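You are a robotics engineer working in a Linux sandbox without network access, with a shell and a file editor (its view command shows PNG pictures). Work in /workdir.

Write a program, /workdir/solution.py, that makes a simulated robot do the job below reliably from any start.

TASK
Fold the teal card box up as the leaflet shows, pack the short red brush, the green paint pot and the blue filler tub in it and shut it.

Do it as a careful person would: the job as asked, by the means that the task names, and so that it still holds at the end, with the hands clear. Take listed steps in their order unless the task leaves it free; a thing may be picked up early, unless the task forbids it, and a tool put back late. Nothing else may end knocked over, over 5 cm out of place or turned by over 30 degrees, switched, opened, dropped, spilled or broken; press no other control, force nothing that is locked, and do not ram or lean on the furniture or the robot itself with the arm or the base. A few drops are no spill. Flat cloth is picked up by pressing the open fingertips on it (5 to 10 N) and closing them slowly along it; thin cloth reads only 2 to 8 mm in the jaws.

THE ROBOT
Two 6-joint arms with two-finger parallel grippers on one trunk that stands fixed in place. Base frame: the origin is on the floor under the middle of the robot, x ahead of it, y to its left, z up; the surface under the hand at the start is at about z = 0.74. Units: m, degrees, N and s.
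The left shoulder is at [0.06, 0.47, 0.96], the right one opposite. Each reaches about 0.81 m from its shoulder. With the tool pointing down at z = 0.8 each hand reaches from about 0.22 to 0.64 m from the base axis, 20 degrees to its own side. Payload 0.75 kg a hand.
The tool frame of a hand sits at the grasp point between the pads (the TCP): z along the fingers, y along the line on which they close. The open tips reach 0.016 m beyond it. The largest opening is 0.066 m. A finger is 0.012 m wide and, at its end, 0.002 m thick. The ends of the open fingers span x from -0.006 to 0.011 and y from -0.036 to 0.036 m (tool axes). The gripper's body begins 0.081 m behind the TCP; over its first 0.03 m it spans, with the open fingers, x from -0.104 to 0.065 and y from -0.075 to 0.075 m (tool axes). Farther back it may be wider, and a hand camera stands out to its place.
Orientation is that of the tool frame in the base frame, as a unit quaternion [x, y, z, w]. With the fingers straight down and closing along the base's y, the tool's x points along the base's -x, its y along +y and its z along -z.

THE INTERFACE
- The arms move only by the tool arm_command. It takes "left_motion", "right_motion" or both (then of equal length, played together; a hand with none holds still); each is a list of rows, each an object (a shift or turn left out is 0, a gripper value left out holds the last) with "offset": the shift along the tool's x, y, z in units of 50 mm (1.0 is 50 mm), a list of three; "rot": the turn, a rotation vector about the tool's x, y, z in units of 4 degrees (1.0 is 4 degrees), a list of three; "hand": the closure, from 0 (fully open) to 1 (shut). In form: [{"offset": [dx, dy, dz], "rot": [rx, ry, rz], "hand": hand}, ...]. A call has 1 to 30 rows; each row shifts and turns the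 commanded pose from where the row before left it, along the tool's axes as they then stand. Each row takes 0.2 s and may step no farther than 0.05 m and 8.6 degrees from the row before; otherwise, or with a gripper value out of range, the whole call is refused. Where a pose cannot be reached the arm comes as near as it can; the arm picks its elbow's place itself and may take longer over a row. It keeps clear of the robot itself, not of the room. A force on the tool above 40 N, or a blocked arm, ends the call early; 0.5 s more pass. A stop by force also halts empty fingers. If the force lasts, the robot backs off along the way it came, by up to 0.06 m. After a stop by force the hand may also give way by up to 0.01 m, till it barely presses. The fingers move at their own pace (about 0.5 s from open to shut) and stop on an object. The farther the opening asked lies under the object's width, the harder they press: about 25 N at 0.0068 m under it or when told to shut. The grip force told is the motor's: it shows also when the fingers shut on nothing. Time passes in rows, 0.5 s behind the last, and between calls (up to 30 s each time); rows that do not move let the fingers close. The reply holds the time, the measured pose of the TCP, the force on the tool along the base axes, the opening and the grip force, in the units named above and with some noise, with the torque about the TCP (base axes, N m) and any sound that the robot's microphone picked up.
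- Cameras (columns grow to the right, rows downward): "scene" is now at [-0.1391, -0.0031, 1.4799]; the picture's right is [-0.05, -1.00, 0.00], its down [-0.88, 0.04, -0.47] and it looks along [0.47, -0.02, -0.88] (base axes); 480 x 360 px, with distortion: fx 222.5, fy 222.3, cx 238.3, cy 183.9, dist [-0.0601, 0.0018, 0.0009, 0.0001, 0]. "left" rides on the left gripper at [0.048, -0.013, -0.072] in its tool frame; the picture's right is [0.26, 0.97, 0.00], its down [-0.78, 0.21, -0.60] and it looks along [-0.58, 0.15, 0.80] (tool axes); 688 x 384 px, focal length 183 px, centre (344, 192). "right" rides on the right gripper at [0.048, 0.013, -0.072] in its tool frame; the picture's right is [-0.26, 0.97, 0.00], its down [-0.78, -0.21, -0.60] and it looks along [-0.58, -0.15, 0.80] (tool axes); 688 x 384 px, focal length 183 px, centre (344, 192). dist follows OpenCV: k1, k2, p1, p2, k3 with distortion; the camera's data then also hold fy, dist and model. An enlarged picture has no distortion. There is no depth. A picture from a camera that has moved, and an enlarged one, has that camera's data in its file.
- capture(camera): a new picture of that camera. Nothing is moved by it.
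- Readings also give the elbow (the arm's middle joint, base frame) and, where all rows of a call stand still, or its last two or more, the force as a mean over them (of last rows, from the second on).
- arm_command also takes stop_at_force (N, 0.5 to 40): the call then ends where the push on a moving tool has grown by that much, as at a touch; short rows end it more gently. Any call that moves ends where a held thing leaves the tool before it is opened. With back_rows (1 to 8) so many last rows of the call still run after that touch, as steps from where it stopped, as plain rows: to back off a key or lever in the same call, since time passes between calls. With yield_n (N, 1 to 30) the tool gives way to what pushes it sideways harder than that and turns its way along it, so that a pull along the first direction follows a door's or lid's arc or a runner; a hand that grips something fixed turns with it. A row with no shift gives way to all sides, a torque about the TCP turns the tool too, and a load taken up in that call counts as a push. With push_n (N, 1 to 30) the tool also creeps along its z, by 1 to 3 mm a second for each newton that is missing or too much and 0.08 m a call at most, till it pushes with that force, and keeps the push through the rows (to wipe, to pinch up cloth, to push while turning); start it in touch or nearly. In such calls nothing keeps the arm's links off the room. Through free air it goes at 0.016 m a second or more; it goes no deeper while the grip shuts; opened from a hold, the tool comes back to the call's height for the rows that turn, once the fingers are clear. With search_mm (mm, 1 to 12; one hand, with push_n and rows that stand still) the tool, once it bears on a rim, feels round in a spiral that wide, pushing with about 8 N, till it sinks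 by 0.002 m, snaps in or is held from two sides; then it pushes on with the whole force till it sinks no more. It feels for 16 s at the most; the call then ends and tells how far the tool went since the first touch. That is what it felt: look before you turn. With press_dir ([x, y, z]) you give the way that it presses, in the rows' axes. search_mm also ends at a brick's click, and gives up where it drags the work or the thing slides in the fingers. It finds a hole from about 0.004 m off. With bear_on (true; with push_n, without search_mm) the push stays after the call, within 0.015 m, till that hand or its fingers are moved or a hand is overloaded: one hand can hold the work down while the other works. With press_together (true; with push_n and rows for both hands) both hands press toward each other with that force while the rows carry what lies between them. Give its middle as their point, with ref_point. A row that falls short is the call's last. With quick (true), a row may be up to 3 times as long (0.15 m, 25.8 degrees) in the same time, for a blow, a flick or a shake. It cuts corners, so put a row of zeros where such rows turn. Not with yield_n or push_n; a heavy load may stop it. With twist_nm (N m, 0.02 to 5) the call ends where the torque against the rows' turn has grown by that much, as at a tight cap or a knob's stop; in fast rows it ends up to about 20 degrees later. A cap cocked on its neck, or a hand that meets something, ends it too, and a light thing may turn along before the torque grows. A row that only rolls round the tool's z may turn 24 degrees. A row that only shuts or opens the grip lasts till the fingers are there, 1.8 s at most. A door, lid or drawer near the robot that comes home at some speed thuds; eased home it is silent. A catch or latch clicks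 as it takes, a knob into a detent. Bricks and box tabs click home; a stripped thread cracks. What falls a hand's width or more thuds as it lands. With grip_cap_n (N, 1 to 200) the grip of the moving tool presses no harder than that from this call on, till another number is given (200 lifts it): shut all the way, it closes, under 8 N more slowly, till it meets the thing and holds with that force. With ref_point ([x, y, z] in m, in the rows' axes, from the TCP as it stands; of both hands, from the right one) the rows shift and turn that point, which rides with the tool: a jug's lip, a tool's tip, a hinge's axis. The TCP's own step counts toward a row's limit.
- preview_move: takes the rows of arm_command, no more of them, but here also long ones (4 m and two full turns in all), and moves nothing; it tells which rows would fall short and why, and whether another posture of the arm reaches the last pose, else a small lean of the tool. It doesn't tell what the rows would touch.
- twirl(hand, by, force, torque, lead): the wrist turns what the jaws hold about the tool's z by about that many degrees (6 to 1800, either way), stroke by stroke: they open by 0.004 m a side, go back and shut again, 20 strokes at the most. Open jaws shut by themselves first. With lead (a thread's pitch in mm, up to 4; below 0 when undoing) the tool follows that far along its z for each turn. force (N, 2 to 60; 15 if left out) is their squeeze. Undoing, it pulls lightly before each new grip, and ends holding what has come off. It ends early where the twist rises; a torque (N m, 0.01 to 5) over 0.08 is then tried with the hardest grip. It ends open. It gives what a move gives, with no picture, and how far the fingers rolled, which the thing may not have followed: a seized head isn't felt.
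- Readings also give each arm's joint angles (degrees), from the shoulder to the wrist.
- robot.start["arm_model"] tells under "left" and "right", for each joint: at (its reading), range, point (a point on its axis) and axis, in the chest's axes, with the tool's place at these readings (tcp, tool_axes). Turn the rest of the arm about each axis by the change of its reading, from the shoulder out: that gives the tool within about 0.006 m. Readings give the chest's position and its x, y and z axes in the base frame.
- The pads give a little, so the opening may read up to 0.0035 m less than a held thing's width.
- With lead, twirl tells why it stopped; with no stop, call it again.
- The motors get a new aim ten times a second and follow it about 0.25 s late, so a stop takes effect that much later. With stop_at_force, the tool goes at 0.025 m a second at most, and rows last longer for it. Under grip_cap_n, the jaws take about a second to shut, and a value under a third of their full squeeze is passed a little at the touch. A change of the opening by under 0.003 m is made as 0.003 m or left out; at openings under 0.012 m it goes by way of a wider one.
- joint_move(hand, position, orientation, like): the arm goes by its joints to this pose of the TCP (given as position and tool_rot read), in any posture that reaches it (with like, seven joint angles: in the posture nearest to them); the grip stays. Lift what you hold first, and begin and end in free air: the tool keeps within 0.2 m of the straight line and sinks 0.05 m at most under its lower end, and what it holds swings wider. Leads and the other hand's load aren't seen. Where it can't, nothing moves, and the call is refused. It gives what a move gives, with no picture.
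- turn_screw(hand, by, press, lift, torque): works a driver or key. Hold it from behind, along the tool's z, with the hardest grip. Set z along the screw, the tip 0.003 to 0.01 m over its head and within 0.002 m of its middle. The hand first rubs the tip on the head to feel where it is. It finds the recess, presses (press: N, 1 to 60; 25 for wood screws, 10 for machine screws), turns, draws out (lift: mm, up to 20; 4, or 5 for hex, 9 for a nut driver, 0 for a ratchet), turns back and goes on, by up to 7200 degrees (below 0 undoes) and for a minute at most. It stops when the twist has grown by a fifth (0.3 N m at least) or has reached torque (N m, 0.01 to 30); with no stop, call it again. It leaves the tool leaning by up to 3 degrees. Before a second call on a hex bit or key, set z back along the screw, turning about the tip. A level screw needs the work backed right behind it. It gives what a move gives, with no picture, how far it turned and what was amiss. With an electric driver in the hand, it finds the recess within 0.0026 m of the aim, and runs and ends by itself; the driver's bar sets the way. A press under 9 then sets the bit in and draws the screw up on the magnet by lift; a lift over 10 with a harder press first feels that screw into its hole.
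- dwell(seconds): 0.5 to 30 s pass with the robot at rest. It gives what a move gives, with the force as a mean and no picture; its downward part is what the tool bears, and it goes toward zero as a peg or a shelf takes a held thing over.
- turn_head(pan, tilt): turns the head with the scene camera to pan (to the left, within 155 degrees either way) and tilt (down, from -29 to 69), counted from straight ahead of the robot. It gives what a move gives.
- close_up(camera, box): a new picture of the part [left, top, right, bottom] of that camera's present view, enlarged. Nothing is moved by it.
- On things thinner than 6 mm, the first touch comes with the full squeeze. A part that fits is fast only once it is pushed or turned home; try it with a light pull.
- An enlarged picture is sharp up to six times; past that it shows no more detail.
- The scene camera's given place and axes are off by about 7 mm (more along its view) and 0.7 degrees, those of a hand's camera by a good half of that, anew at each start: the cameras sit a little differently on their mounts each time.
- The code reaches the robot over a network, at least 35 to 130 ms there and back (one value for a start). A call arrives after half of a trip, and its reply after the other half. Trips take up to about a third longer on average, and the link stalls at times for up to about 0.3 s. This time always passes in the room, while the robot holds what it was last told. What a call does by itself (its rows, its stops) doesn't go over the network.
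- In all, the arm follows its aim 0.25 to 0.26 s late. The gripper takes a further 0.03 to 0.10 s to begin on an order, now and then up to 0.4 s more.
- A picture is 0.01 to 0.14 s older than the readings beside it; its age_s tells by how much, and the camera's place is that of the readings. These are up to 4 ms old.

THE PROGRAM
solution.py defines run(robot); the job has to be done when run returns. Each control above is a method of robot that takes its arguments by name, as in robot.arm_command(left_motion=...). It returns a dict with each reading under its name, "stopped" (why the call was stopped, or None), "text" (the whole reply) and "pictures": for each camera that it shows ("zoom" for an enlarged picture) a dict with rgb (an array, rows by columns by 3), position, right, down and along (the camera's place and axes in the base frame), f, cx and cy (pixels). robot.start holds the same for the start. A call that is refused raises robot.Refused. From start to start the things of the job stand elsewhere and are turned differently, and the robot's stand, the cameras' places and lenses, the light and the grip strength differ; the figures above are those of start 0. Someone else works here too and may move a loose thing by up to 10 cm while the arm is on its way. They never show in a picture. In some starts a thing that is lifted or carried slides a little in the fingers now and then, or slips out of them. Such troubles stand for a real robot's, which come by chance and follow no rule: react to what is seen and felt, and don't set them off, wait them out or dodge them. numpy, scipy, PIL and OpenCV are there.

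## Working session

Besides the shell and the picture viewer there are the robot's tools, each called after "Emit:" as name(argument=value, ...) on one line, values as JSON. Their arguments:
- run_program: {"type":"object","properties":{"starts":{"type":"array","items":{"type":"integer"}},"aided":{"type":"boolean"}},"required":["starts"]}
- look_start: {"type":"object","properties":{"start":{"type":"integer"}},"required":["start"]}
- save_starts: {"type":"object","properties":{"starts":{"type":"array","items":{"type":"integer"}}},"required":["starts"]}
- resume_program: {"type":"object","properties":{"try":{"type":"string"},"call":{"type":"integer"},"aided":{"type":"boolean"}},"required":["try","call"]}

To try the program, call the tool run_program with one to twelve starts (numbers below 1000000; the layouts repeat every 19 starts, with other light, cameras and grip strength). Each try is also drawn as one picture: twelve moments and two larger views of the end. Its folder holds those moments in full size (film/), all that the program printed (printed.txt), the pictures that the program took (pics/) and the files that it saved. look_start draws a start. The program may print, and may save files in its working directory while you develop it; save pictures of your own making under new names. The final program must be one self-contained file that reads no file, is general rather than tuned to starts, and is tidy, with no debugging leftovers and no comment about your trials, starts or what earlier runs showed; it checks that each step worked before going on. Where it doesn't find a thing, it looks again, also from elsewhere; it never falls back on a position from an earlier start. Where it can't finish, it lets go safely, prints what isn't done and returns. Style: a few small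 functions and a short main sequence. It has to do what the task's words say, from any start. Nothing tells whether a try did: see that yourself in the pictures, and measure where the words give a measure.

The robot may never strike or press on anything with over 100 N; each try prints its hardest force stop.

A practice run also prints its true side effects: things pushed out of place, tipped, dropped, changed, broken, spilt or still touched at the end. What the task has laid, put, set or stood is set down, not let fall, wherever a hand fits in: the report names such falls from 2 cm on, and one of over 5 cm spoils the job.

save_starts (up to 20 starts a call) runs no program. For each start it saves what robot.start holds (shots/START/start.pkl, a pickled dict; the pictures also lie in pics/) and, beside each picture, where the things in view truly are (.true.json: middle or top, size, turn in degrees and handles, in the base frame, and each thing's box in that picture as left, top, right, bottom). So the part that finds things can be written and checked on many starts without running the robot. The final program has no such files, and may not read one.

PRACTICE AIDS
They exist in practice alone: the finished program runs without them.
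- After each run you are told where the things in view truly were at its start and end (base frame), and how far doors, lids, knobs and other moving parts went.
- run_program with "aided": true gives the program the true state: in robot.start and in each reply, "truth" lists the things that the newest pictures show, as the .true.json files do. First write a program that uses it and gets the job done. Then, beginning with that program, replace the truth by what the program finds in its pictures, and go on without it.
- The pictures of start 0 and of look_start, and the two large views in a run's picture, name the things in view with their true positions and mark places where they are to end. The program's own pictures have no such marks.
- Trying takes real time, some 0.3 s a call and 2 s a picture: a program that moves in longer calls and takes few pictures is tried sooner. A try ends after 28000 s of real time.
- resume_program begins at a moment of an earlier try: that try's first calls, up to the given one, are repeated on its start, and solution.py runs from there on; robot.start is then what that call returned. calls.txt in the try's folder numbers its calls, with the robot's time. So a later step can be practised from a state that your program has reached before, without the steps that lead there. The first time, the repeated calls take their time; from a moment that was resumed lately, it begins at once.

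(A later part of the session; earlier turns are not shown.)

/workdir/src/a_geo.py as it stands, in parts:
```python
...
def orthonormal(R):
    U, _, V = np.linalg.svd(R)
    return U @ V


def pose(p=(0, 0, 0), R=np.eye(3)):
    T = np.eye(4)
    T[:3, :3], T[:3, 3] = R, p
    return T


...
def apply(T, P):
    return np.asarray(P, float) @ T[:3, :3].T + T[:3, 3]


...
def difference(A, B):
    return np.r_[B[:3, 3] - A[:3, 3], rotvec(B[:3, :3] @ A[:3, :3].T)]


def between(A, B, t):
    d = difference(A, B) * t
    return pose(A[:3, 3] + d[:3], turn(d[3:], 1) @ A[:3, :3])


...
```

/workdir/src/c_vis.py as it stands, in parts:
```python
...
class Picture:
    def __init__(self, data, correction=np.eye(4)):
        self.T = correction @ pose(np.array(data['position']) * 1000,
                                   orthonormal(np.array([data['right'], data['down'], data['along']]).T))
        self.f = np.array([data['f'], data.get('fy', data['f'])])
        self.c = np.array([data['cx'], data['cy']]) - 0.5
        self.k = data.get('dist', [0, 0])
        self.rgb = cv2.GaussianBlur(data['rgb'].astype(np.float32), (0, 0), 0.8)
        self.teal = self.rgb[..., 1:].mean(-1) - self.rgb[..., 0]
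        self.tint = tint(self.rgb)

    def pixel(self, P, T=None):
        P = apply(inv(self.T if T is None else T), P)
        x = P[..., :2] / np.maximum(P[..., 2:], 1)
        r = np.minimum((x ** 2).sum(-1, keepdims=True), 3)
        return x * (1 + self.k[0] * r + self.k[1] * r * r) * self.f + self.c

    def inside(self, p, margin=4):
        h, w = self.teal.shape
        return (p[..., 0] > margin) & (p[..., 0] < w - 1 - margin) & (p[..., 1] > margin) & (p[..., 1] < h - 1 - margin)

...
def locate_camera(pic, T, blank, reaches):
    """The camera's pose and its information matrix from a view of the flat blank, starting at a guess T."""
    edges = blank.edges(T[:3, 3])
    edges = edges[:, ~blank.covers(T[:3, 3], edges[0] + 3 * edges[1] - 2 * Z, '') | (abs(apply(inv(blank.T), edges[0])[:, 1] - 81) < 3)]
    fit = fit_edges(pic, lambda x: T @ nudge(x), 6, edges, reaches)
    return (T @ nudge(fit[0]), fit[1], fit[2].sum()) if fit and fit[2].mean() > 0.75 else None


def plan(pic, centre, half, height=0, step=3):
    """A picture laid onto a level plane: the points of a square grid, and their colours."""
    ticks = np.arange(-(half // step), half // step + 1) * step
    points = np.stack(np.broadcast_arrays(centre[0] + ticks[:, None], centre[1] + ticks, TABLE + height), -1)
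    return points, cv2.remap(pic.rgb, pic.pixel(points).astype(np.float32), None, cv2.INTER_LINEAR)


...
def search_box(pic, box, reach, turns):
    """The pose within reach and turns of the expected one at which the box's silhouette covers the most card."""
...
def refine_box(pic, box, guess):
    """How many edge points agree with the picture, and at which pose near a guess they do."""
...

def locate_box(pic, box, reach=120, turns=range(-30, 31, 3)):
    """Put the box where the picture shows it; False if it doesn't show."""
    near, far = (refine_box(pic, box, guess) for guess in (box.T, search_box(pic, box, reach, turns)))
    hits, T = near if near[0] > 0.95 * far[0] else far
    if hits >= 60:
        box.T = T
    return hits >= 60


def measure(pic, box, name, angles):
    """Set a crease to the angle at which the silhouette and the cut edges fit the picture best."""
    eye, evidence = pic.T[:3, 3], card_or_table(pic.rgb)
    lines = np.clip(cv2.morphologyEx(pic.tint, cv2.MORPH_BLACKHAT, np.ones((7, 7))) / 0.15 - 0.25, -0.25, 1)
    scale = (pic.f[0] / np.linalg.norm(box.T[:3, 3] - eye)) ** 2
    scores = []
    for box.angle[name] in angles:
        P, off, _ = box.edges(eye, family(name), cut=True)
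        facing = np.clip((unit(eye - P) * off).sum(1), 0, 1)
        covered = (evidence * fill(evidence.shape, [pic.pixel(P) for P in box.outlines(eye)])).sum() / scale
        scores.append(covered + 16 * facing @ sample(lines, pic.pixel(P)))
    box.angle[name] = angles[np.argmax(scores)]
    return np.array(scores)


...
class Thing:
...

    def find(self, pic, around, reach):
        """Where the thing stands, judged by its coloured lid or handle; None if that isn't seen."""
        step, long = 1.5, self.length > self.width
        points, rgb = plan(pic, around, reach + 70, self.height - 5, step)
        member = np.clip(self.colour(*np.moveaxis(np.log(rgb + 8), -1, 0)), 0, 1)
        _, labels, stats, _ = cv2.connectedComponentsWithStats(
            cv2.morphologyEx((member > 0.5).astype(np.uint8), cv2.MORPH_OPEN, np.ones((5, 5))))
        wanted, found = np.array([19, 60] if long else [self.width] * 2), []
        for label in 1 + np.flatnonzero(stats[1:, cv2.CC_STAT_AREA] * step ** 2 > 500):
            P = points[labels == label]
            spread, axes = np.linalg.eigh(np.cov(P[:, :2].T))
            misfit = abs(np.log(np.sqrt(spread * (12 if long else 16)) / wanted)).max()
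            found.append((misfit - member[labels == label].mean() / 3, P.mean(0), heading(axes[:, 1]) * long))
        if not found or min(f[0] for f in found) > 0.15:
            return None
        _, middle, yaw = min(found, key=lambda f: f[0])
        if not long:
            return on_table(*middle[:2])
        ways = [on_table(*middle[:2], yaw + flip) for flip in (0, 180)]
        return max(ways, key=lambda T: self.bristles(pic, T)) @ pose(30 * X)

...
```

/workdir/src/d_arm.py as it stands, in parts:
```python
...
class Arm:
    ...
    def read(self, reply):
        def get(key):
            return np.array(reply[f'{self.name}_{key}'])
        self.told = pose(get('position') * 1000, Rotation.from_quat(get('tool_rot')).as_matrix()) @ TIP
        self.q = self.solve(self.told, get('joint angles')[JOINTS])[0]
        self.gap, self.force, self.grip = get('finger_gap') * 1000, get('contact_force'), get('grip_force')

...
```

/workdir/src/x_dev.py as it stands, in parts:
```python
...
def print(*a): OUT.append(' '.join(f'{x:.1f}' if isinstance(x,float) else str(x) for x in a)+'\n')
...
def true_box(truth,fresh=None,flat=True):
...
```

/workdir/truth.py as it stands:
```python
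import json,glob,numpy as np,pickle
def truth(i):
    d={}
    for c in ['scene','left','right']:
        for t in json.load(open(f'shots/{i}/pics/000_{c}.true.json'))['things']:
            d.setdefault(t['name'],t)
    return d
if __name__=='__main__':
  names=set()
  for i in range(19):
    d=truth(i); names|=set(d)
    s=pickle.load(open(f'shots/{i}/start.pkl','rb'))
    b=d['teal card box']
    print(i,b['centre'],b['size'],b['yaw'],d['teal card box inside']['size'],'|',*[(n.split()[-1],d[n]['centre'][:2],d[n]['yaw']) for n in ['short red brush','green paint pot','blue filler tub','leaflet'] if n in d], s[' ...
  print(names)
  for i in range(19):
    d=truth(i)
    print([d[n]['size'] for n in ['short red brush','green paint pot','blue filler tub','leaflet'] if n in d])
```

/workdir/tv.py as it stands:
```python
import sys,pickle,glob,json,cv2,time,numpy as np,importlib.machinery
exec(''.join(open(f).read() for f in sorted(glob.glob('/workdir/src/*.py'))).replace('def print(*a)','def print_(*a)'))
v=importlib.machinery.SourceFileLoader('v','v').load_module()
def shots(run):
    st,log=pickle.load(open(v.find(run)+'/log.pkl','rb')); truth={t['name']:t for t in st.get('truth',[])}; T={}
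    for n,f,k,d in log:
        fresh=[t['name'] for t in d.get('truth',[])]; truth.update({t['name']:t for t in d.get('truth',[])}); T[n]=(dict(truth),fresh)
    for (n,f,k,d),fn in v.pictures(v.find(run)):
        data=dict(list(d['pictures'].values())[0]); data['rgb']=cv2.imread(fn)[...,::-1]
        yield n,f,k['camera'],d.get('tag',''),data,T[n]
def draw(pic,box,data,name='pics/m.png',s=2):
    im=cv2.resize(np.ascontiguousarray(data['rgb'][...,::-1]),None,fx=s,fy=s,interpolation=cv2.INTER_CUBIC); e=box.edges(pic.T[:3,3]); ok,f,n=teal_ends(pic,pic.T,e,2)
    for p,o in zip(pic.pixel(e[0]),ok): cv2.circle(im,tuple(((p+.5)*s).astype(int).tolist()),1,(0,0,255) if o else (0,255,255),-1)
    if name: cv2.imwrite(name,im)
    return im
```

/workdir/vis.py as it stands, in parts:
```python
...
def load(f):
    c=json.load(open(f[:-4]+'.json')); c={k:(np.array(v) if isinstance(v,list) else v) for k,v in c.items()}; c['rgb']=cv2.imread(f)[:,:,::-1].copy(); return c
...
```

View /workdir/pics/top19.png

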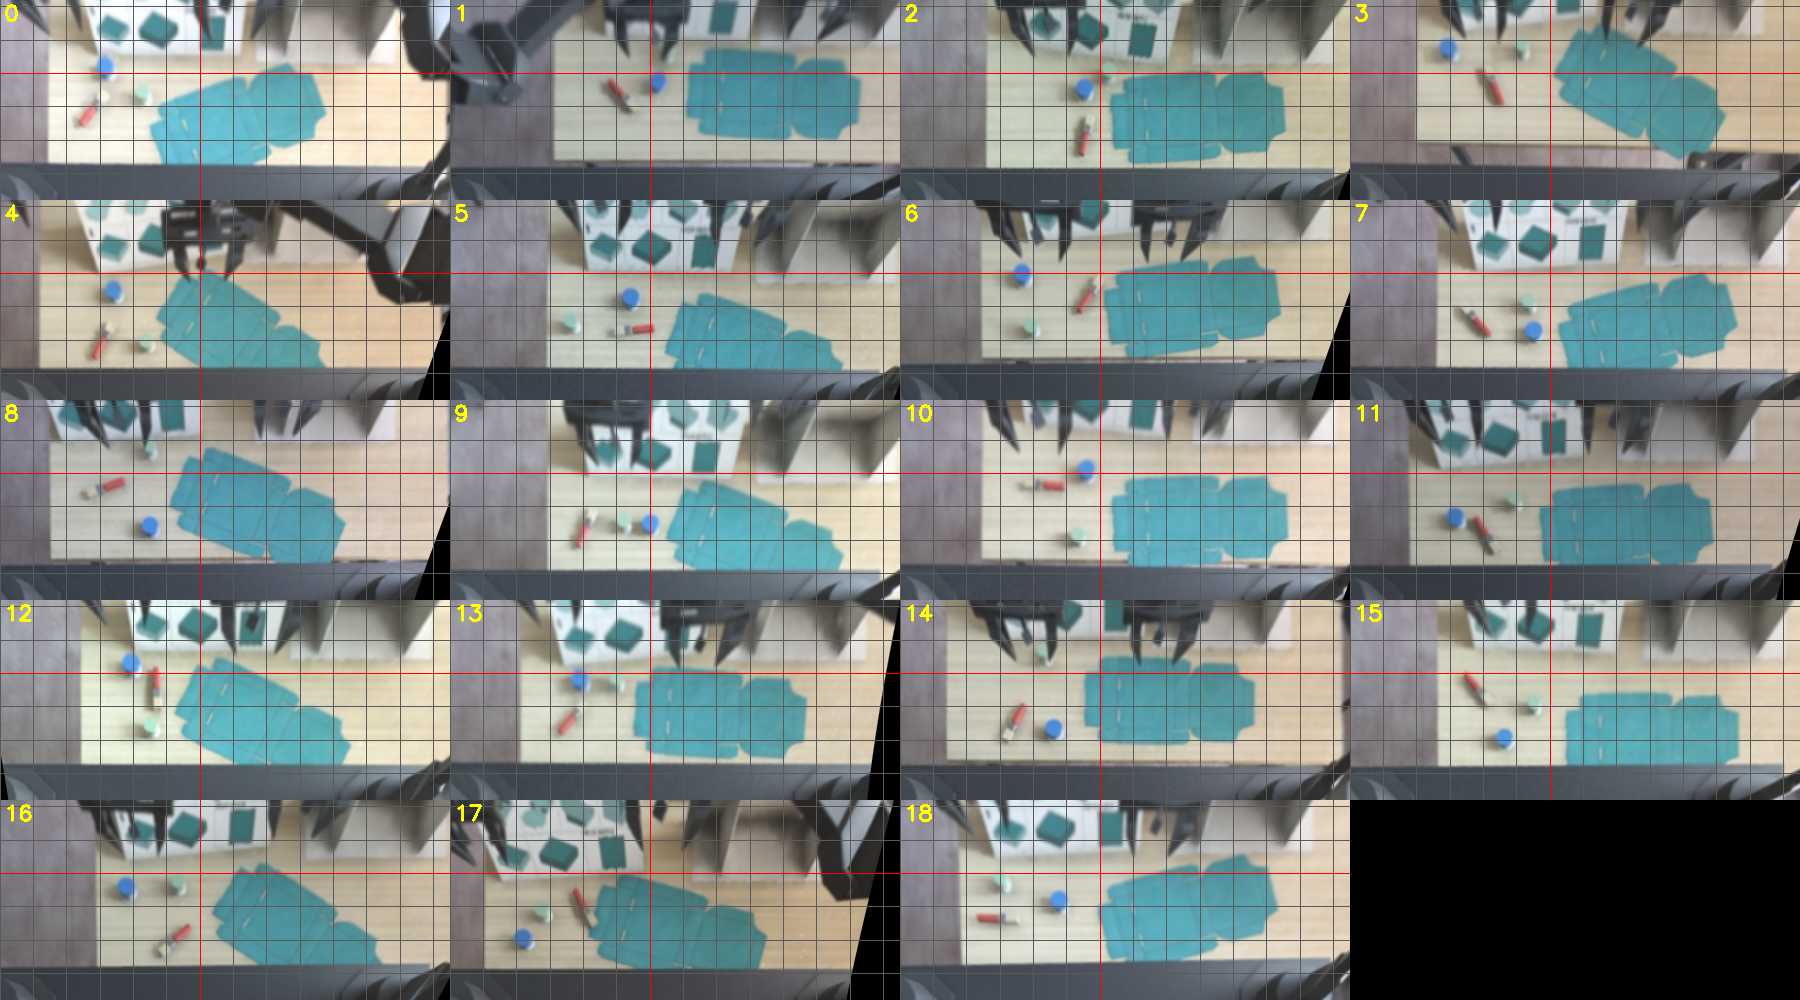

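```bash
cd /workdir && python3 truth.py | cut -c1-260; cat runs/043_start0/out.txt | head -60
```

```text
0 [0.324, -0.05, 0.741] [0.173, 0.173, 0.003] -160.0 [0.146, 0.136] | ('brush', [0.38, 0.311], -38.0) ('pot', [0.413, 0.16], 0.0) ('tub', [0.491, 0.271], 42.0) ('leaflet', [0.644, 0.089], -90.0) [-2.6, 62.2] [-0.0002, 0.0001, 0.96]
1 [0.436, -0.287, 0.741] [0.173, 0.173, 0.003] 176.0 [0.146, 0.136] | ('brush', [0.428, 0.09], -137.0) ('pot', [0.549, -0.044], 83.0) ('tub', [0.458, -0.015], -176.0) [-2.9, 39.3] [0.0, 0.0002, 0.9599]
2 [0.371, -0.213, 0.741] [0.173, 0.173, 0.003] -176.0 [0.146, 0.136] | ('brush', [0.313, 0.047], -13.0) ('pot', [0.49, -0.018], 178.0) ('tub', [0.442, 0.051], -75.0) ('leaflet', [0.651, 0.003], -98.0) [7.6, 55.2] [-0.0001, -0.0001, 0.96]
3 [0.482, -0.206, 0.741] [0.173, 0.173, 0.003] 152.0 [0.146, 0.136] | ('brush', [0.455, 0.165], 23.0) ('pot', [0.558, 0.084], 127.0) ('tub', [0.55, 0.297], -21.0) [9.6, 59.0] [-0.0, -0.0, 0.9599]
4 [0.339, -0.049, 0.741] [0.173, 0.173, 0.003] 148.0 [0.146, 0.136] | ('brush', [0.298, 0.301], -28.0) ('pot', [0.284, 0.169], 60.0) ('tub', [0.436, 0.267], -103.0) [8.5, 54.6] [-0.0003, 0.0002, 0.96]
5 [0.285, -0.249, 0.741] [0.173, 0.173, 0.003] 161.0 [0.146, 0.136] | ('brush', [0.331, 0.039], 95.0) ('pot', [0.342, 0.218], 57.0) ('tub', [0.415, 0.049], 125.0) ('leaflet', [0.606, -0.036], -91.0) [6.5, 58.0] [-0.0001, -0.0001, 0.9601]
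6 [0.381, -0.209, 0.741] [0.173, 0.173, 0.003] -172.0 [0.146, 0.136] | ('brush', [0.418, 0.025], -34.0) ('pot', [0.315, 0.193], 33.0) ('tub', [0.469, 0.218], -37.0) [6.6, 56.1] [-0.0001, -0.0003, 0.96]
7 [0.323, -0.21, 0.741] [0.173, 0.173, 0.003] -164.0 [0.146, 0.136] | ('brush', [0.359, 0.228], 42.0) ('pot', [0.399, 0.072], 161.0) ('tub', [0.319, 0.057], -85.0) [4.6, 67.5] [0.0, -0.0001, 0.9602]
8 [0.401, -0.11, 0.741] [0.173, 0.173, 0.003] 158.0 [0.146, 0.136] | ('brush', [0.446, 0.276], 110.0) ('pot', [0.55, 0.143], -6.0) ('tub', [0.322, 0.141], 46.0) [7.4, 55.1] [0.0, 0.0, 0.9601]
9 [0.323, -0.25, 0.741] [0.173, 0.173, 0.003] 159.0 [0.146, 0.136] | ('brush', [0.339, 0.183], -23.0) ('pot', [0.348, 0.07], -71.0) ('tub', [0.343, -0.007], -70.0) ('leaflet', [0.592, -0.037], -91.0) [3.9, 55.9] [-0.0, -0.0, 0.9599]
10 [0.355, -0.221, 0.741] [0.173, 0.173, 0.003] -177.0 [0.146, 0.136] | ('brush', [0.45, 0.161], 87.0) ('pot', [0.294, 0.062], 168.0) ('tub', [0.485, 0.038], -136.0) [8.3, 57.0] [-0.0, 0.0001, 0.96]
11 [0.326, -0.176, 0.741] [0.173, 0.173, 0.003] -176.0 [0.146, 0.136] | ('brush', [0.307, 0.168], -147.0) ('pot', [0.398, 0.083], 74.0) ('tub', [0.35, 0.255], -4.0) ('leaflet', [0.621, 0.101], -85.0) [10.6, 58.3] [-0.0, -0.0001, 0.9601]
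12 [0.364, -0.127, 0.741] [0.173, 0.173, 0.003] 154.0 [0.146, 0.136] | ('brush', [0.439, 0.121], -178.0) ('pot', [0.318, 0.134], 29.0) ('tub', [0.498, 0.192], -92.0) [-13.5, 59.4] [-0.0002, -0.0, 0.9601]
13 [0.373, -0.129, 0.741] [0.173, 0.173, 0.003] 176.0 [0.146, 0.136] | ('brush', [0.351, 0.24], -40.0) ('pot', [0.451, 0.106], -49.0) ('tub', [0.454, 0.214], 169.0) ('leaflet', [0.628, 0.066], -84.0) [22.4, 54.7] [-0.0, 0.0, 0.96]
14 [0.42, -0.146, 0.741] [0.173, 0.173, 0.003] 179.0 [0.146, 0.136] | ('brush', [0.347, 0.243], 152.0) ('pot', [0.54, 0.153], 14.0) ('tub', [0.32, 0.125], -90.0) [-10.9, 61.8] [0.0001, 0.0, 0.9601]
15 [0.304, -0.222, 0.741] [0.173, 0.173, 0.003] -180.0 [0.146, 0.136] | ('brush', [0.445, 0.223], -140.0) ('pot', [0.389, 0.054], -138.0) ('tub', [0.291, 0.141], -22.0) ('leaflet', [0.626, -0.48], 90.0) [-5.1, 53.8] [0.0, -0.0, 0.96]
16 [0.342, -0.238, 0.741] [0.173, 0.173, 0.003] 147.0 [0.146, 0.136] | ('brush', [0.292, 0.065], 132.0) ('pot', [0.444, 0.054], 99.0) ('tub', [0.436, 0.201], -65.0) ('leaflet', [0.644, 0.006], -85.0) [-0.1, 51.4] [-0.0002, 0.0001, 0.9599]
17 [0.345, -0.006, 0.741] [0.173, 0.173, 0.003] 164.0 [0.146, 0.136] | ('brush', [0.398, 0.197], -150.0) ('pot', [0.378, 0.315], 104.0) ('tub', [0.299, 0.372], -104.0) ('leaflet', [0.592, 0.241], -86.0) [14.1, 55.4] [0.0001, 0.0001, 0.9601]
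18 [0.347, -0.2, 0.741] [0.173, 0.173, 0.003] -166.0 [0.146, 0.136] | ('brush', [0.348, 0.285], -93.0) ('pot', [0.447, 0.266], 2.0) ('tub', [0.388, 0.102], 6.0) ('leaflet', [0.633, 0.082], -88.0) [-2.3, 56.6] [0.0001, -0.0, 0.9601]
{'teal card box', 'short red brush', 'teal card box inner wall', 'teal card box left back ear', 'teal card box left lid wing', 'teal card box right side', 'teal card box right lid wing', 'leaflet', 'teal card box wall top', 'teal card box lid', 'teal card box 
[[0.119, 0.024, 0.017], [0.042, 0.042, 0.034], [0.05, 0.05, 0.028], [0.42, 0.193, 0.265]]
[[0.119, 0.024, 0.017], [0.042, 0.042, 0.034], [0.05, 0.05, 0.028]]
[[0.119, 0.024, 0.017], [0.042, 0.042, 0.034], [0.05, 0.05, 0.028], [0.42, 0.193, 0.265]]
[[0.119, 0.024, 0.017], [0.042, 0.042, 0.034], [0.05, 0.05, 0.028]]
[[0.119, 0.024, 0.017], [0.042, 0.042, 0.034], [0.05, 0.05, 0.028]]
[[0.119, 0.024, 0.017], [0.042, 0.042, 0.034], [0.05, 0.05, 0.028], [0.42, 0.193, 0.265]]
[[0.119, 0.024, 0.017], [0.042, 0.042, 0.034], [0.05, 0.05, 0.028]]
[[0.119, 0.024, 0.017], [0.042, 0.042, 0.034], [0.05, 0.05, 0.028]]
[[0.119, 0.024, 0.017], [0.042, 0.042, 0.034], [0.05, 0.05, 0.028]]
[[0.119, 0.024, 0.017], [0.042, 0.042, 0.034], [0.05, 0.05, 0.028], [0.42, 0.193, 0.265]]
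[[0.119, 0.024, 0.017], [0.042, 0.042, 0.034], [0.05, 0.05, 0.028]]
[[0.119, 0.024, 0.017], [0.042, 0.042, 0.034], [0.05, 0.05, 0.028], [0.42, 0.193, 0.265]]
[[0.119, 0.024, 0.017], [0.042, 0.042, 0.034], [0.05, 0.05, 0.028]]
[[0.119, 0.024, 0.017], [0.042, 0.042, 0.034], [0.05, 0.05, 0.028], [0.42, 0.193, 0.265]]
[[0.119, 0.024, 0.017], [0.042, 0.042, 0.034], [0.05, 0.05, 0.028]]
[[0.119, 0.024, 0.017], [0.042, 0.042, 0.034], [0.05, 0.05, 0.028], [0.42, 0.193, 0.265]]
[[0.119, 0.024, 0.017], [0.042, 0.042, 0.034], [0.05, 0.05, 0.028], [0.42, 0.193, 0.265]]
[[0.119, 0.024, 0.017], [0.042, 0.042, 0.034], [0.05, 0.05, 0.028], [0.42, 0.193, 0.265]]
[[0.119, 0.024, 0.017], [0.042, 0.042, 0.034], [0.05, 0.05, 0.028], [0.42, 0.193, 0.265]]
[276] back box [347.    8.7  -0.2] [-0.1 -0.   0.6] F=89 T=81 I=98 B=40 FL=103 fS=90? fF=90? fB=88 fW=59 nS=90 nF=90? nB=90? nW=47 | gap 54.7 grip 0.0 err [ 1.3  1.3 -1.4] F [-4.5  2.3  7.4]
[278] gripped box [346.6   8.5  -0.2] [-0.1  0.   0.4] fS=90 | gap 2.0 grip 25.4 err [ 0.3 -1.3 -0.5] F [-4.7  6.2  1.2]
[281] upright box [344.9 -13.   -0. ] [-0.   0.1  0. ] F=89 T=81 I=98 B=88 L=6 FL=103 fS=90 fF=90? fB=89 fW=59 nS=90 nF=90? nB=90? nW=47 | gap 66.1 grip 0.0 err [-3.   4.8  3.7] F [-2.9 -3.6  2.6]
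[282] 34 box [345.1 -13.   -0. ] [ 0.  0. -0.] F=89 T=81 I=98 B=91 L=35 FL=103 fS=90 fF=90? fB=90 fW=59 nS=90 nF=90? nB=90? nW=47 | gap 66.1 grip 0.1 err [-2.5  4.7  2.6] F [-0.9 -1.1  0.9]
[287] beside box [345.2 -13.   -0.2] [-0.1 -0.1  0. ] F=89 T=81 I=98 B=91 L=36 FL=103 fS=90 fF=90? fB=90 fW=59 nS=90 nF=90? nB=90? nW=47 | gap 65.9 grip 0.2 err [1.1 1.9 1.2] F [-2.9  5.5  3.7]
[289] squeezed box [351.4  -4.8  -0.2] [-0.1  0.  -1.5] F=89 T=81 I=98 B=90 L=36 FL=103 fS=90 fF=90? fB=90 fW=116 nS=90 nF=90? nB=90? nW=114 | gap 66.1 grip 0.2 err [0.  2.2 2.7] F [-11.5  -0.2  -0.6]
[289] squeezed box [351.4  -4.8  -0.2] [-0.1  0.  -1.5] F=89 T=81 I=98 B=90 L=36 FL=103 fS=90 fF=90? fB=90 fW=116 nS=90 nF=90? nB=90? nW=114 | gap 66.1 grip 0.1 err [ 8.   4.5 -0.2] F [ 7.1  3.9 -2.8]
[291] 64 box [356.8   2.1  -0.1] [-0.1 -0.1 -1.4] F=89? T=81 I=98 B=91 L=60 FL=103 fS=90 fF=90? fB=90 fW=118 nS=90 nF=90? nB=90 nW=114 | gap 66.1 grip 0.1 err [-1.3  0.5  0.5] F [-10.9  -2.1  -0. ]
[291] 64 box [356.8   2.1  -0.1] [-0.1 -0.1 -1.4] F=89? T=81 I=98 B=91 L=60 FL=103 fS=90 fF=90? fB=90 fW=118 nS=90 nF=90? nB=90 nW=114 | gap 66.1 grip 0.1 err [9.3 5.3 2.1] F [ 6.8 -0.1 -5.1]
[292] in box [352.1   4.5  -0.1] [-0.1 -0.   0.2] F=89? T=81 I=98 B=90 L=63 FL=103 fS=90 fF=90? fB=90 fW=88 nS=90 nF=90? nB=90 nW=88 | gap 66.1 grip 0.0 err [-2.8 -0.2 -1. ] F [ 2.   2.7 -1.7]
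[295] lid 74 box [352.4  11.3  -0.2] [-0.1 -0.1  1.7] F=89 T=81 I=98 B=91 L=74 FL=103 fS=90 fF=90? fB=90 fW=88 nS=90 nF=90? nB=90? nW=88 | gap 66.1 grip 0.1 err [-0.7 -1.3 -2.3] F [-0.5 -0.2 -0.3]
[296] lid 80 box [352.6  12.3  -0.2] [-0.1 -0.1  1.7] F=89 T=81 I=98 B=91 L=81 FL=103 fS=90 fF=90? fB=90 fW=88 nS=90 nF=90? nB=90? nW=88 | gap 66.1 grip 0.0 err [-0.4 -0.4 -3. ] F [ 2.4  3.5 -2.9]
[297] lid 90 box [352.6  12.3  -0.2] [-0.1 -0.1  1.7] F=89 T=81 I=98 B=91 L=92 FL=102 fS=90 fF=90? fB=90 fW=88 nS=90 nF=90? nB=90? nW=88 | gap 66.1 grip 0.1 err [-0.1 -1.3 -2.1] F [ 1.4  1.8 -3.1]
[298] held box [352.8  12.4  -0.2] [-0.1 -0.   1.9] F=89 T=81 I=98 B=91 L=92 FL=102 fS=90 fF=90? fB=90 fW=88 nS=90 nF=90? nB=90? nW=88 | gap 66.1 grip 0.1 err [-0.1 -1.3 -2.1] F [ 1.4  1.8 -3.1]
[299] eased box [352.8  12.4  -0.2] [-0.1 -0.   1.9] F=89 T=81 I=98 B=90 L=92 FL=102 fS=90 fF=90? fB=90 fW=88 nS=90 nF=90? nB=90? nW=88 | gap 66.1 grip 0.1 err [-0.3  0.6  1.3] F [-1.7 -2.5  1.6]
[300] free box [352.8  12.4  -0.2] [-0.1 -0.   1.9] F=89 T=81 I=98 B=90 L=92 FL=102 fS=90 fF=90? fB=90 fW=88 nS=90 nF=90? nB=90? nW=88 | gap 66.1 grip 0.0 err [ 1.7  0.5 -0.3] F [ 0.7  1.2 -1.3]
[302] later box [352.8  12.4  -0.2] [-0.1 -0.   1.9] F=89 T=81 I=98 B=90 L=92 FL=102 fS=90 fF=90? fB=90 fW=88 nS=90 nF=90? nB=90? nW=88 | gap 66.1 grip 0.0 err [ 1.7  0.5 -0.3] F [ 0.7  1.2 -1.3]
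[304] later box [352.8  12.4  -0.2] [-0.1 -0.   1.9] F=89 T=81 I=98 B=90 L=92 FL=102 fS=90 fF=90? fB=90 fW=88 nS=90 nF=90? nB=90? nW=88 | gap 66.1 grip 0.0 err [ 1.7  0.5 -0.3] F [ 0.7  1.2 -1.3]
```

```bash
cd /workdir && python3 - <<'E'
import pickle,glob,numpy as np
for r in ['032','033','034']:
    st,log=pickle.load(open(glob.glob(f'runs/{r}*')[0]+'/log.pkl','rb'))
    for n,f,k,d in log:
        if 'click' in str(d.get('text','')): print(r,n,f,{a:b for a,b in d.items() if 'click' in str(b) and a!='text'})
st,log=pickle.load(open('runs/043_start0/log.pkl','rb'))
for n,f,k,d in log:
    if f=='close_up': print(k,d['pictures'])
print(list(d))
E
./o 033 | sed -n 1,60p | grep -n -E "upright|roll|low|squeezed|lean|TEXT|STOP|open" ; ./o 034 | head -24; cat runs/043_start0/printed.txt | tail -5; ls runs/043_start0
```

```text
033 154 arm_command {'heard': 'click, click'}
{'camera': 'scene', 'box': [161, 111, 321, 231]} {'zoom': {'position': array([-1.3390e-01, -1.0000e-04,  1.4849e+00]), 'right': array([-0.0011, -1.    ,  0.    ]), 'down': array([-0.8491,  0.001 , -0.5282]), 'along': array([ 5.282e-01, -6.000e-04, -8.491e-01]), 'f': 655.0, 'cx': 231.8, 'cy': 218.1, 'age_s': 0.037}}
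{'camera': 'scene', 'box': [161, 111, 321, 231]} {'zoom': {'position': array([-1.3390e-01, -1.0000e-04,  1.4849e+00]), 'right': array([-0.0011, -1.    ,  0.    ]), 'down': array([-0.8491,  0.0009, -0.5282]), 'along': array([ 5.282e-01, -6.000e-04, -8.491e-01]), 'f': 655.0, 'cx': 231.8, 'cy': 218.1, 'age_s': 0.05}}
{'camera': 'scene', 'box': [158, 110, 318, 230]} {'zoom': {'position': array([-1.3390e-01, -2.0000e-04,  1.4849e+00]), 'right': array([-0.0011, -1.    ,  0.    ]), 'down': array([-0.8491,  0.001 , -0.5282]), 'along': array([ 5.282e-01, -6.000e-04, -8.491e-01]), 'f': 655.0, 'cx': 240.9, 'cy': 221.3, 'age_s': 0.025}}
{'camera': 'scene', 'box': [176, 127, 296, 217]} {'zoom': {'position': array([-1.3390e-01, -1.0000e-04,  1.4849e+00]), 'right': array([-0.0011, -1.    ,  0.    ]), 'down': array([-0.8491,  0.0009, -0.5282]), 'along': array([ 5.282e-01, -6.000e-04, -8.491e-01]), 'f': 878.4, 'cx': 249.3, 'cy': 226.9, 'age_s': 0.025}}
{'camera': 'scene', 'box': [176, 127, 296, 217]} {'zoom': {'position': array([-1.3390e-01, -1.0000e-04,  1.4849e+00]), 'right': array([-0.0011, -1.    ,  0.    ]), 'down': array([-0.8491,  0.0009, -0.5282]), 'along': array([ 5.282e-01, -6.000e-04, -8.491e-01]), 'f': 878.4, 'cx': 249.3, 'cy': 226.9, 'age_s': 0.029}}
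{'camera': 'scene', 'box': [176, 127, 296, 217]} {'zoom': {'position': array([-1.3390e-01, -1.0000e-04,  1.4849e+00]), 'right': array([-0.0011, -1.    ,  0.    ]), 'down': array([-0.8491,  0.0009, -0.5282]), 'along': array([ 5.282e-01, -6.000e-04, -8.491e-01]), 'f': 878.4, 'cx': 249.3, 'cy': 226.9, 'age_s': 0.045}}
['stopped', 'text', '3.95 times; it has an f, cx and cy of its own', 'truth', 'pictures', 'tag']
1:[147] upright box [355.5 -25.3  -0.1] [-0.1 -0.  -1.2] T=4 I=3 fB=-41 nB=-40 | gap 59.4 grip 0.2 err [-0.2 -1.2  0.8] F [ 1.7 -4.5 -1.7]
2:STOPPED 149 stopped in row 21 (left hand): the held thing left the tool; the commanded pose is now the measured one
3:TEXT 149 stopped in row 21 (left hand): the held thing left the tool; the commanded pose is now the measured one
4:[150] roll 135 box [355.5 -25.3  -0.1] [-0.1 -0.  -1.2] T=98 I=34 | gap 34.4 grip 2.6 err [-0.6  0.7  1.5] F [ 0.9 -1.4 -5. ]
5:[151] low box [355.4 -25.1   0. ] [-0.   0.  -1.1] T=97 I=48 | gap 36.9 grip 5.2 err [-3.  -1.8 -2.7] F [-2.2  4.2  0.7]
6:[152] squeezed box [355.4 -25.1  -0. ] [-0.1  0.  -1.1] T=71 I=110 | gap 8.5 grip 18.6 err [-2.7  0.8 -0.9] F [ 1.9 -2.3 -6.1]
7:[153] lean -5 box [355.4 -25.1  -0. ] [-0.1  0.  -1.1] T=79 I=102 | gap 8.8 grip 19.4 err [-2.8 -1.  -2.3] F [  0.8   0.2 -11.7]
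8:TEXT 154 heard: click, click
9:[154] lean -10 box [355.4 -25.2  -0.1] [-0.1 -0.  -1.1] F=91 T=80 I=101 | gap 10.4 grip 23.2 err [-2.9 -1.8 -3.5] F [-1.5  3.8 -2. ]
10:[155] lean -15 box [355.5 -25.2  -0. ] [-0.  -0.  -1.1] F=91 T=80 I=101 | gap 13.9 grip 25.2 err [-3.  -1.7 -3.9] F [-1.1  3.  -1.8]
11:[156] lean -20 box [355.5 -25.3  -0. ] [-0.  -0.  -1.1] F=91 T=80 I=101 | gap 17.3 grip 24.8 err [-3.1 -1.6 -4.1] F [-2.7  4.4  3.9]
12:[157] lean 0 box [355.5 -25.3  -0. ] [-0.1 -0.  -1.1] T=80 I=101 | gap 8.3 grip 23.6 err [-2.6  0.3 -2.8] F [-1.1  2.1 -7. ]
[183] pinned box [339.4  78.9   0.2] [ 0.1 -0.1 -0.3] | gap 58.5 grip 0.6 err [-1.2 -0.7  1.1] F [ -1.9   4.5 -16.7]
[186] touch box [339.4  78.9   0.2] [ 0.  -0.1 -0.3] fW=0 | gap 65.3 grip 7.7 err [-2.3  0.5  0.4] F [-17.4  -2.8   3. ]
[187] up box [341.8  77.8  -0.1] [ 0.   0.  -1.4] fW=22 | gap 65.2 grip 7.0 err [-2.3 -3.  -3. ] F [-14.   -0.1  -3.3]
[188] off box [342.1  77.7   0.2] [ 0.1  0.1 -1.5] fW=6 | gap 62.3 grip 0.0 err [ 0.4 -2.   1.1] F [-1.7 -0.8  3.7]
[190] under box [342.2  77.6   0.1] [ 0.1  0.  -1.6] fW=6 | gap 60.8 grip 3.8 err [ 2.1 -0.2  0.4] F [-8.2 -1.2  0.3]
[191] top 152 box [342.4  77.5   0.2] [ 0.1  0.1 -1.7] fW=157 | gap 24.5 grip 0.1 err [-0.3 -1.3 -1. ] F [-2.4  0.9 -5. ]
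[192] top 152 box [342.4  77.5   0.2] [ 0.1  0.1 -1.7] fW=157 | gap 24.5 grip 0.0 err [-1.  -1.3 -1.8] F [-2.7  0.5 -3.9]
[194] held box [342.4  77.5   0.2] [ 0.1  0.1 -1.7] fW=157 | gap 24.5 grip 0.0 err [-1.  -1.3 -1.8] F [-2.7  0.5 -3.9]
[195] rest box [342.4  77.4   0.2] [ 0.1  0.  -1.7] fW=94 | gap 24.5 grip 0.0 err [ 0.8 -1.6  0.3] F [ 0.9  1.5 -0.9]
[199] dragged box [366.2  84.9   0.3] [ 0.1  0.  -0.6] fW=94 | gap 58.3 grip 0.0 err [ 1.1  1.9 -1. ] F [-0.7  0.9  0.1]
[204] touch box [366.3  83.9   0.2] [ 0.1  0.  -0.6] nW=0 | gap 65.2 grip 7.1 err [ 2.3 -0.3  0.1] F [16.9  5.5 -8.5]
[205] up box [363.7  83.5   0.2] [ 0.1 -0.1  0.6] nW=23 | gap 63.9 grip 6.0 err [ 1.9 -2.8 -3.4] F [11.5 -0.2  2.3]
[206] off box [363.7  83.5   0.2] [ 0.1 -0.1  0.6] nW=6 | gap 61.6 grip 0.0 err [-0.4 -0.5 -1.4] F [-2.  -2.2  4.9]
[208] under box [363.7  83.5   0.2] [ 0.1 -0.1  0.6] nW=5 | gap 60.7 grip 4.0 err [-2.4 -0.2 -0.5] F [ 6.4  0.3 -1.5]
[209] top 147 box [362.4  85.1   0.2] [ 0.1 -0.1  1.8] nW=142 | gap 22.9 grip 0.1 err [-1.6  2.   1. ] F [ 6.1  0.7 -3.6]
[210] top 154 box [362.4  85.1   0.2] [ 0.  -0.   1.9] nW=151 | gap 23.2 grip 1.1 err [ 0.2  1.8 -0.2] F [-1.5 -3.7 -7.1]
[212] held box [362.2  85.1   0.2] [ 0.1 -0.1  1.9] nW=153 | gap 23.2 grip 1.1 err [ 0.2  1.8 -0.2] F [-1.5 -3.7 -7.1]
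[213] rest box [362.1  85.1   0.2] [ 0.1 -0.   1.9] nW=91 | gap 22.9 grip 0.2 err [-0.2 -1.   1. ] F [  4.1   5.4 -11.2]
[216] wings box [362.2  85.4   0.3] [ 0.  -0.   1.9] fW=94 nW=91 | gap 58.3 grip 0.2 err [ 3.9  3.7 -2.2] F [-2.9  4.2  3.3]
== MARK wings call 218 t 531.9
[223] touch box [362.6  84.8   0.2] [0.  0.1 1.9] FL=1 | gap 65.9 grip 9.8 err [-0.4  2.3  0.2] F [  4.8  17.4 -11. ]
[224] up box [362.6  84.9   0.2] [0.  0.1 1.9] FL=28 | gap 65.0 grip 6.9 err [-0.2  0.7 -0.8] F [  2.5  13.7 -15.1]
[225] off box [362.7  84.9   0.2] [ 0.1 -0.   1.9] FL=9 | gap 61.9 grip 0.0 err [-1.5 -0.6 -0.6] F [-1.5 -1.6  2.8]
[227] under box [362.7  84.8   0.2] [0.1 0.  1.9] FL=9 | gap 60.7 grip 4.2 err [-1.6 -1.7 -0.8] F [ 2.5  7.8 -6. ]
calls.txt
film
film.png
log.pkl
out.txt
pics
printed.txt
solution.py
```

```bash
cd /workdir && python3 - <<'E'
import re
s=open('src/a_geo.py').read()
s=s.replace('''def between(A, B, t):''','''def distance(A, B):
    return np.linalg.norm(B[:3, 3] - A[:3, 3])


def between(A, B, t):''')
s=s.replace('''    d = difference(A, B)
    n = int(max(np.linalg.norm(d[:3]) / step, np.linalg.norm(d[3:]) / swing)) + 1
''','''    n = int(max(distance(A, B) / step, np.linalg.norm(difference(A, B)[3:]) / swing)) + 1
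''')
open('src/a_geo.py','w').write(s)

s=open('src/c_vis.py').read()
s=s.replace('''        self.T = correction @ pose(np.array(data['position']) * 1000,
                                   orthonormal(np.array([data['right'], data['down'], data['along']]).T))
''','''        axes = orthonormal(np.array([data['right'], data['down'], data['along']]).T)
        self.T = pose(np.array(data['position']) * 1000, axes) @ correction
''')
s=s.replace('''def locate_box(pic, box, reach=120, turns=range(-30, 31, 3)):
    """Put the box where the picture shows it; False if it doesn't show."""
    near, far = (refine_box(pic, box, guess) for guess in (box.T, search_box(pic, box, reach, turns)))
    hits, T = near if near[0] > 0.95 * far[0] else far
    if hits >= 60:
        box.T = T
    return hits >= 60
''','''def locate_box(pic, box, reach, swing):
    """Put the box where the picture shows it, within a reach and swing of where it was; False if it doesn't show."""
    coarse = search_box(pic, box, reach, range(-swing, swing + 1, 3))
    near, *far = (refine_box(pic, box, guess) for guess in [box.T] + [coarse @ pose(v * Y) for v in (0, -6, 6)])
    hits, T = max([near] + [fit for fit in far if 0.95 * fit[0] > near[0]], key=lambda fit: fit[0])
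    if hits >= 60:
        box.T = T
    return hits >= 60
''')
s=s.replace('''def measure(pic, box, name, angles):
    """Set a crease to the angle at which the silhouette and the cut edges fit the picture best."""
''','''def measure(pic, box, name, angles, margin=15):
    """Set a crease to the angle at which silhouette and cut edges fit best, if that beats the expected one by a margin."""
''')
s=s.replace('''    scores = []
    for box.angle[name] in angles:''','''    angles, scores = [box.angle[name], *angles], []
    for box.angle[name] in angles:''')
s=s.replace('''    box.angle[name] = angles[np.argmax(scores)]
    return np.array(scores)
''','''    scores[0] += margin
    box.angle[name] = angles[np.argmax(scores)]
''')
s=s.replace('''    def find(self, pic, around, reach):
        """Where the thing stands, judged by its coloured lid or handle; None if that isn't seen."""
        step, long = 1.5, self.length > self.width
        points, rgb = plan(pic, around, reach + 70, self.height - 5, step)
''','''    def find(self, pic, around, half):
        """Where in a square the thing stands, judged by its coloured lid or handle; None if that isn't seen."""
        step, long = 1.5, self.length > self.width
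        points, rgb = plan(pic, around, half, self.height - 5, step)
''')
open('src/c_vis.py','w').write(s)
E
cat > ev5.py <<'E'
exec(open('tv.py').read())
from truth import truth
N={'red brush':'short red brush','blue tub':'blue filler tub','green pot':'green paint pot'}
rows=[]
for i in range(0,59):
    st=pickle.load(open(f'shots/{i}/start.pkl','rb')); tr=truth(i)
    for cam in ('scene','left'):
        pic=Picture(st['pictures'][cam]); B=true_box(tr)
        seen={t['name'] for t in json.load(open(f'shots/{i}/pics/000_{cam}.true.json'))['things']}
        if cam=='scene':
            fit=locate_camera(pic,pic.T,B,(8,5,3,2,2))
            if fit: pic.T=fit[0]
        out=[]
        for name,P in (('card',apply(B.T,(0,40,3))),('pot',np.r_[np.array(tr[N['green pot']]['centre'][:2])*1000,774]),('tub',np.r_[np.array(tr[N['blue tub']]['centre'][:2])*1000,768])):
            p=pic.pixel(P)
            if not pic.inside(p) or (name!='card' and not any(name in x for x in seen)): out+= [np.nan]*3; continue
            r,g,b=np.log(pic.rgb[int(round(p[1])),int(round(p[0]))]+8); out+=[g,g-r,g-b]
        rows.append([i,cam=='left']+out)
rows=np.array(rows,float); np.set_printoptions(precision=2)
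for c in (0,1):
    R=rows[rows[:,1]==c][:,2:]
    for q in (0,5,25,50,75,95,100): print(c,q,np.nanpercentile(R,q,axis=0))
E
python3 ev5.py
```

```text
0 0 [ 4.96  0.52 -0.13  4.47  0.15  0.03  4.8   0.48 -0.49]
0 5 [ 4.99  0.53 -0.12  5.2   0.17  0.04  4.83  0.5  -0.46]
0 25 [ 5.06  0.56 -0.09  5.26  0.2   0.06  4.95  0.54 -0.43]
0 50 [ 5.12  0.58 -0.07  5.33  0.21  0.08  5.    0.56 -0.42]
0 75 [ 5.19  0.6  -0.05  5.38  0.23  0.1   5.06  0.57 -0.4 ]
0 95 [ 5.25  0.62 -0.04  5.45  0.26  0.11  5.13  0.62 -0.37]
0 100 [ 5.31  0.67 -0.03  5.5   0.3   0.12  5.18  0.65 -0.35]
1 0 [ 4.21 -0.06 -0.11  4.07 -0.05 -0.    4.11 -0.04 -0.46]
1 5 [ 4.72  0.52 -0.1   4.21 -0.01  0.02  4.71 -0.02 -0.44]
1 25 [ 5.    0.57 -0.08  5.16  0.03  0.07  4.92  0.08 -0.43]
1 50 [ 5.1   0.61 -0.07  5.27  0.18  0.09  5.02  0.5  -0.4 ]
1 75 [ 5.16  0.63 -0.06  5.32  0.22  0.1   5.13  0.55 -0.12]
1 95 [ 5.3   0.66 -0.03  5.49  0.24  0.13  5.31  0.59  0.08]
1 100 [5.46 0.71 0.07 5.57 0.28 0.17 5.47 0.6  0.16]
```

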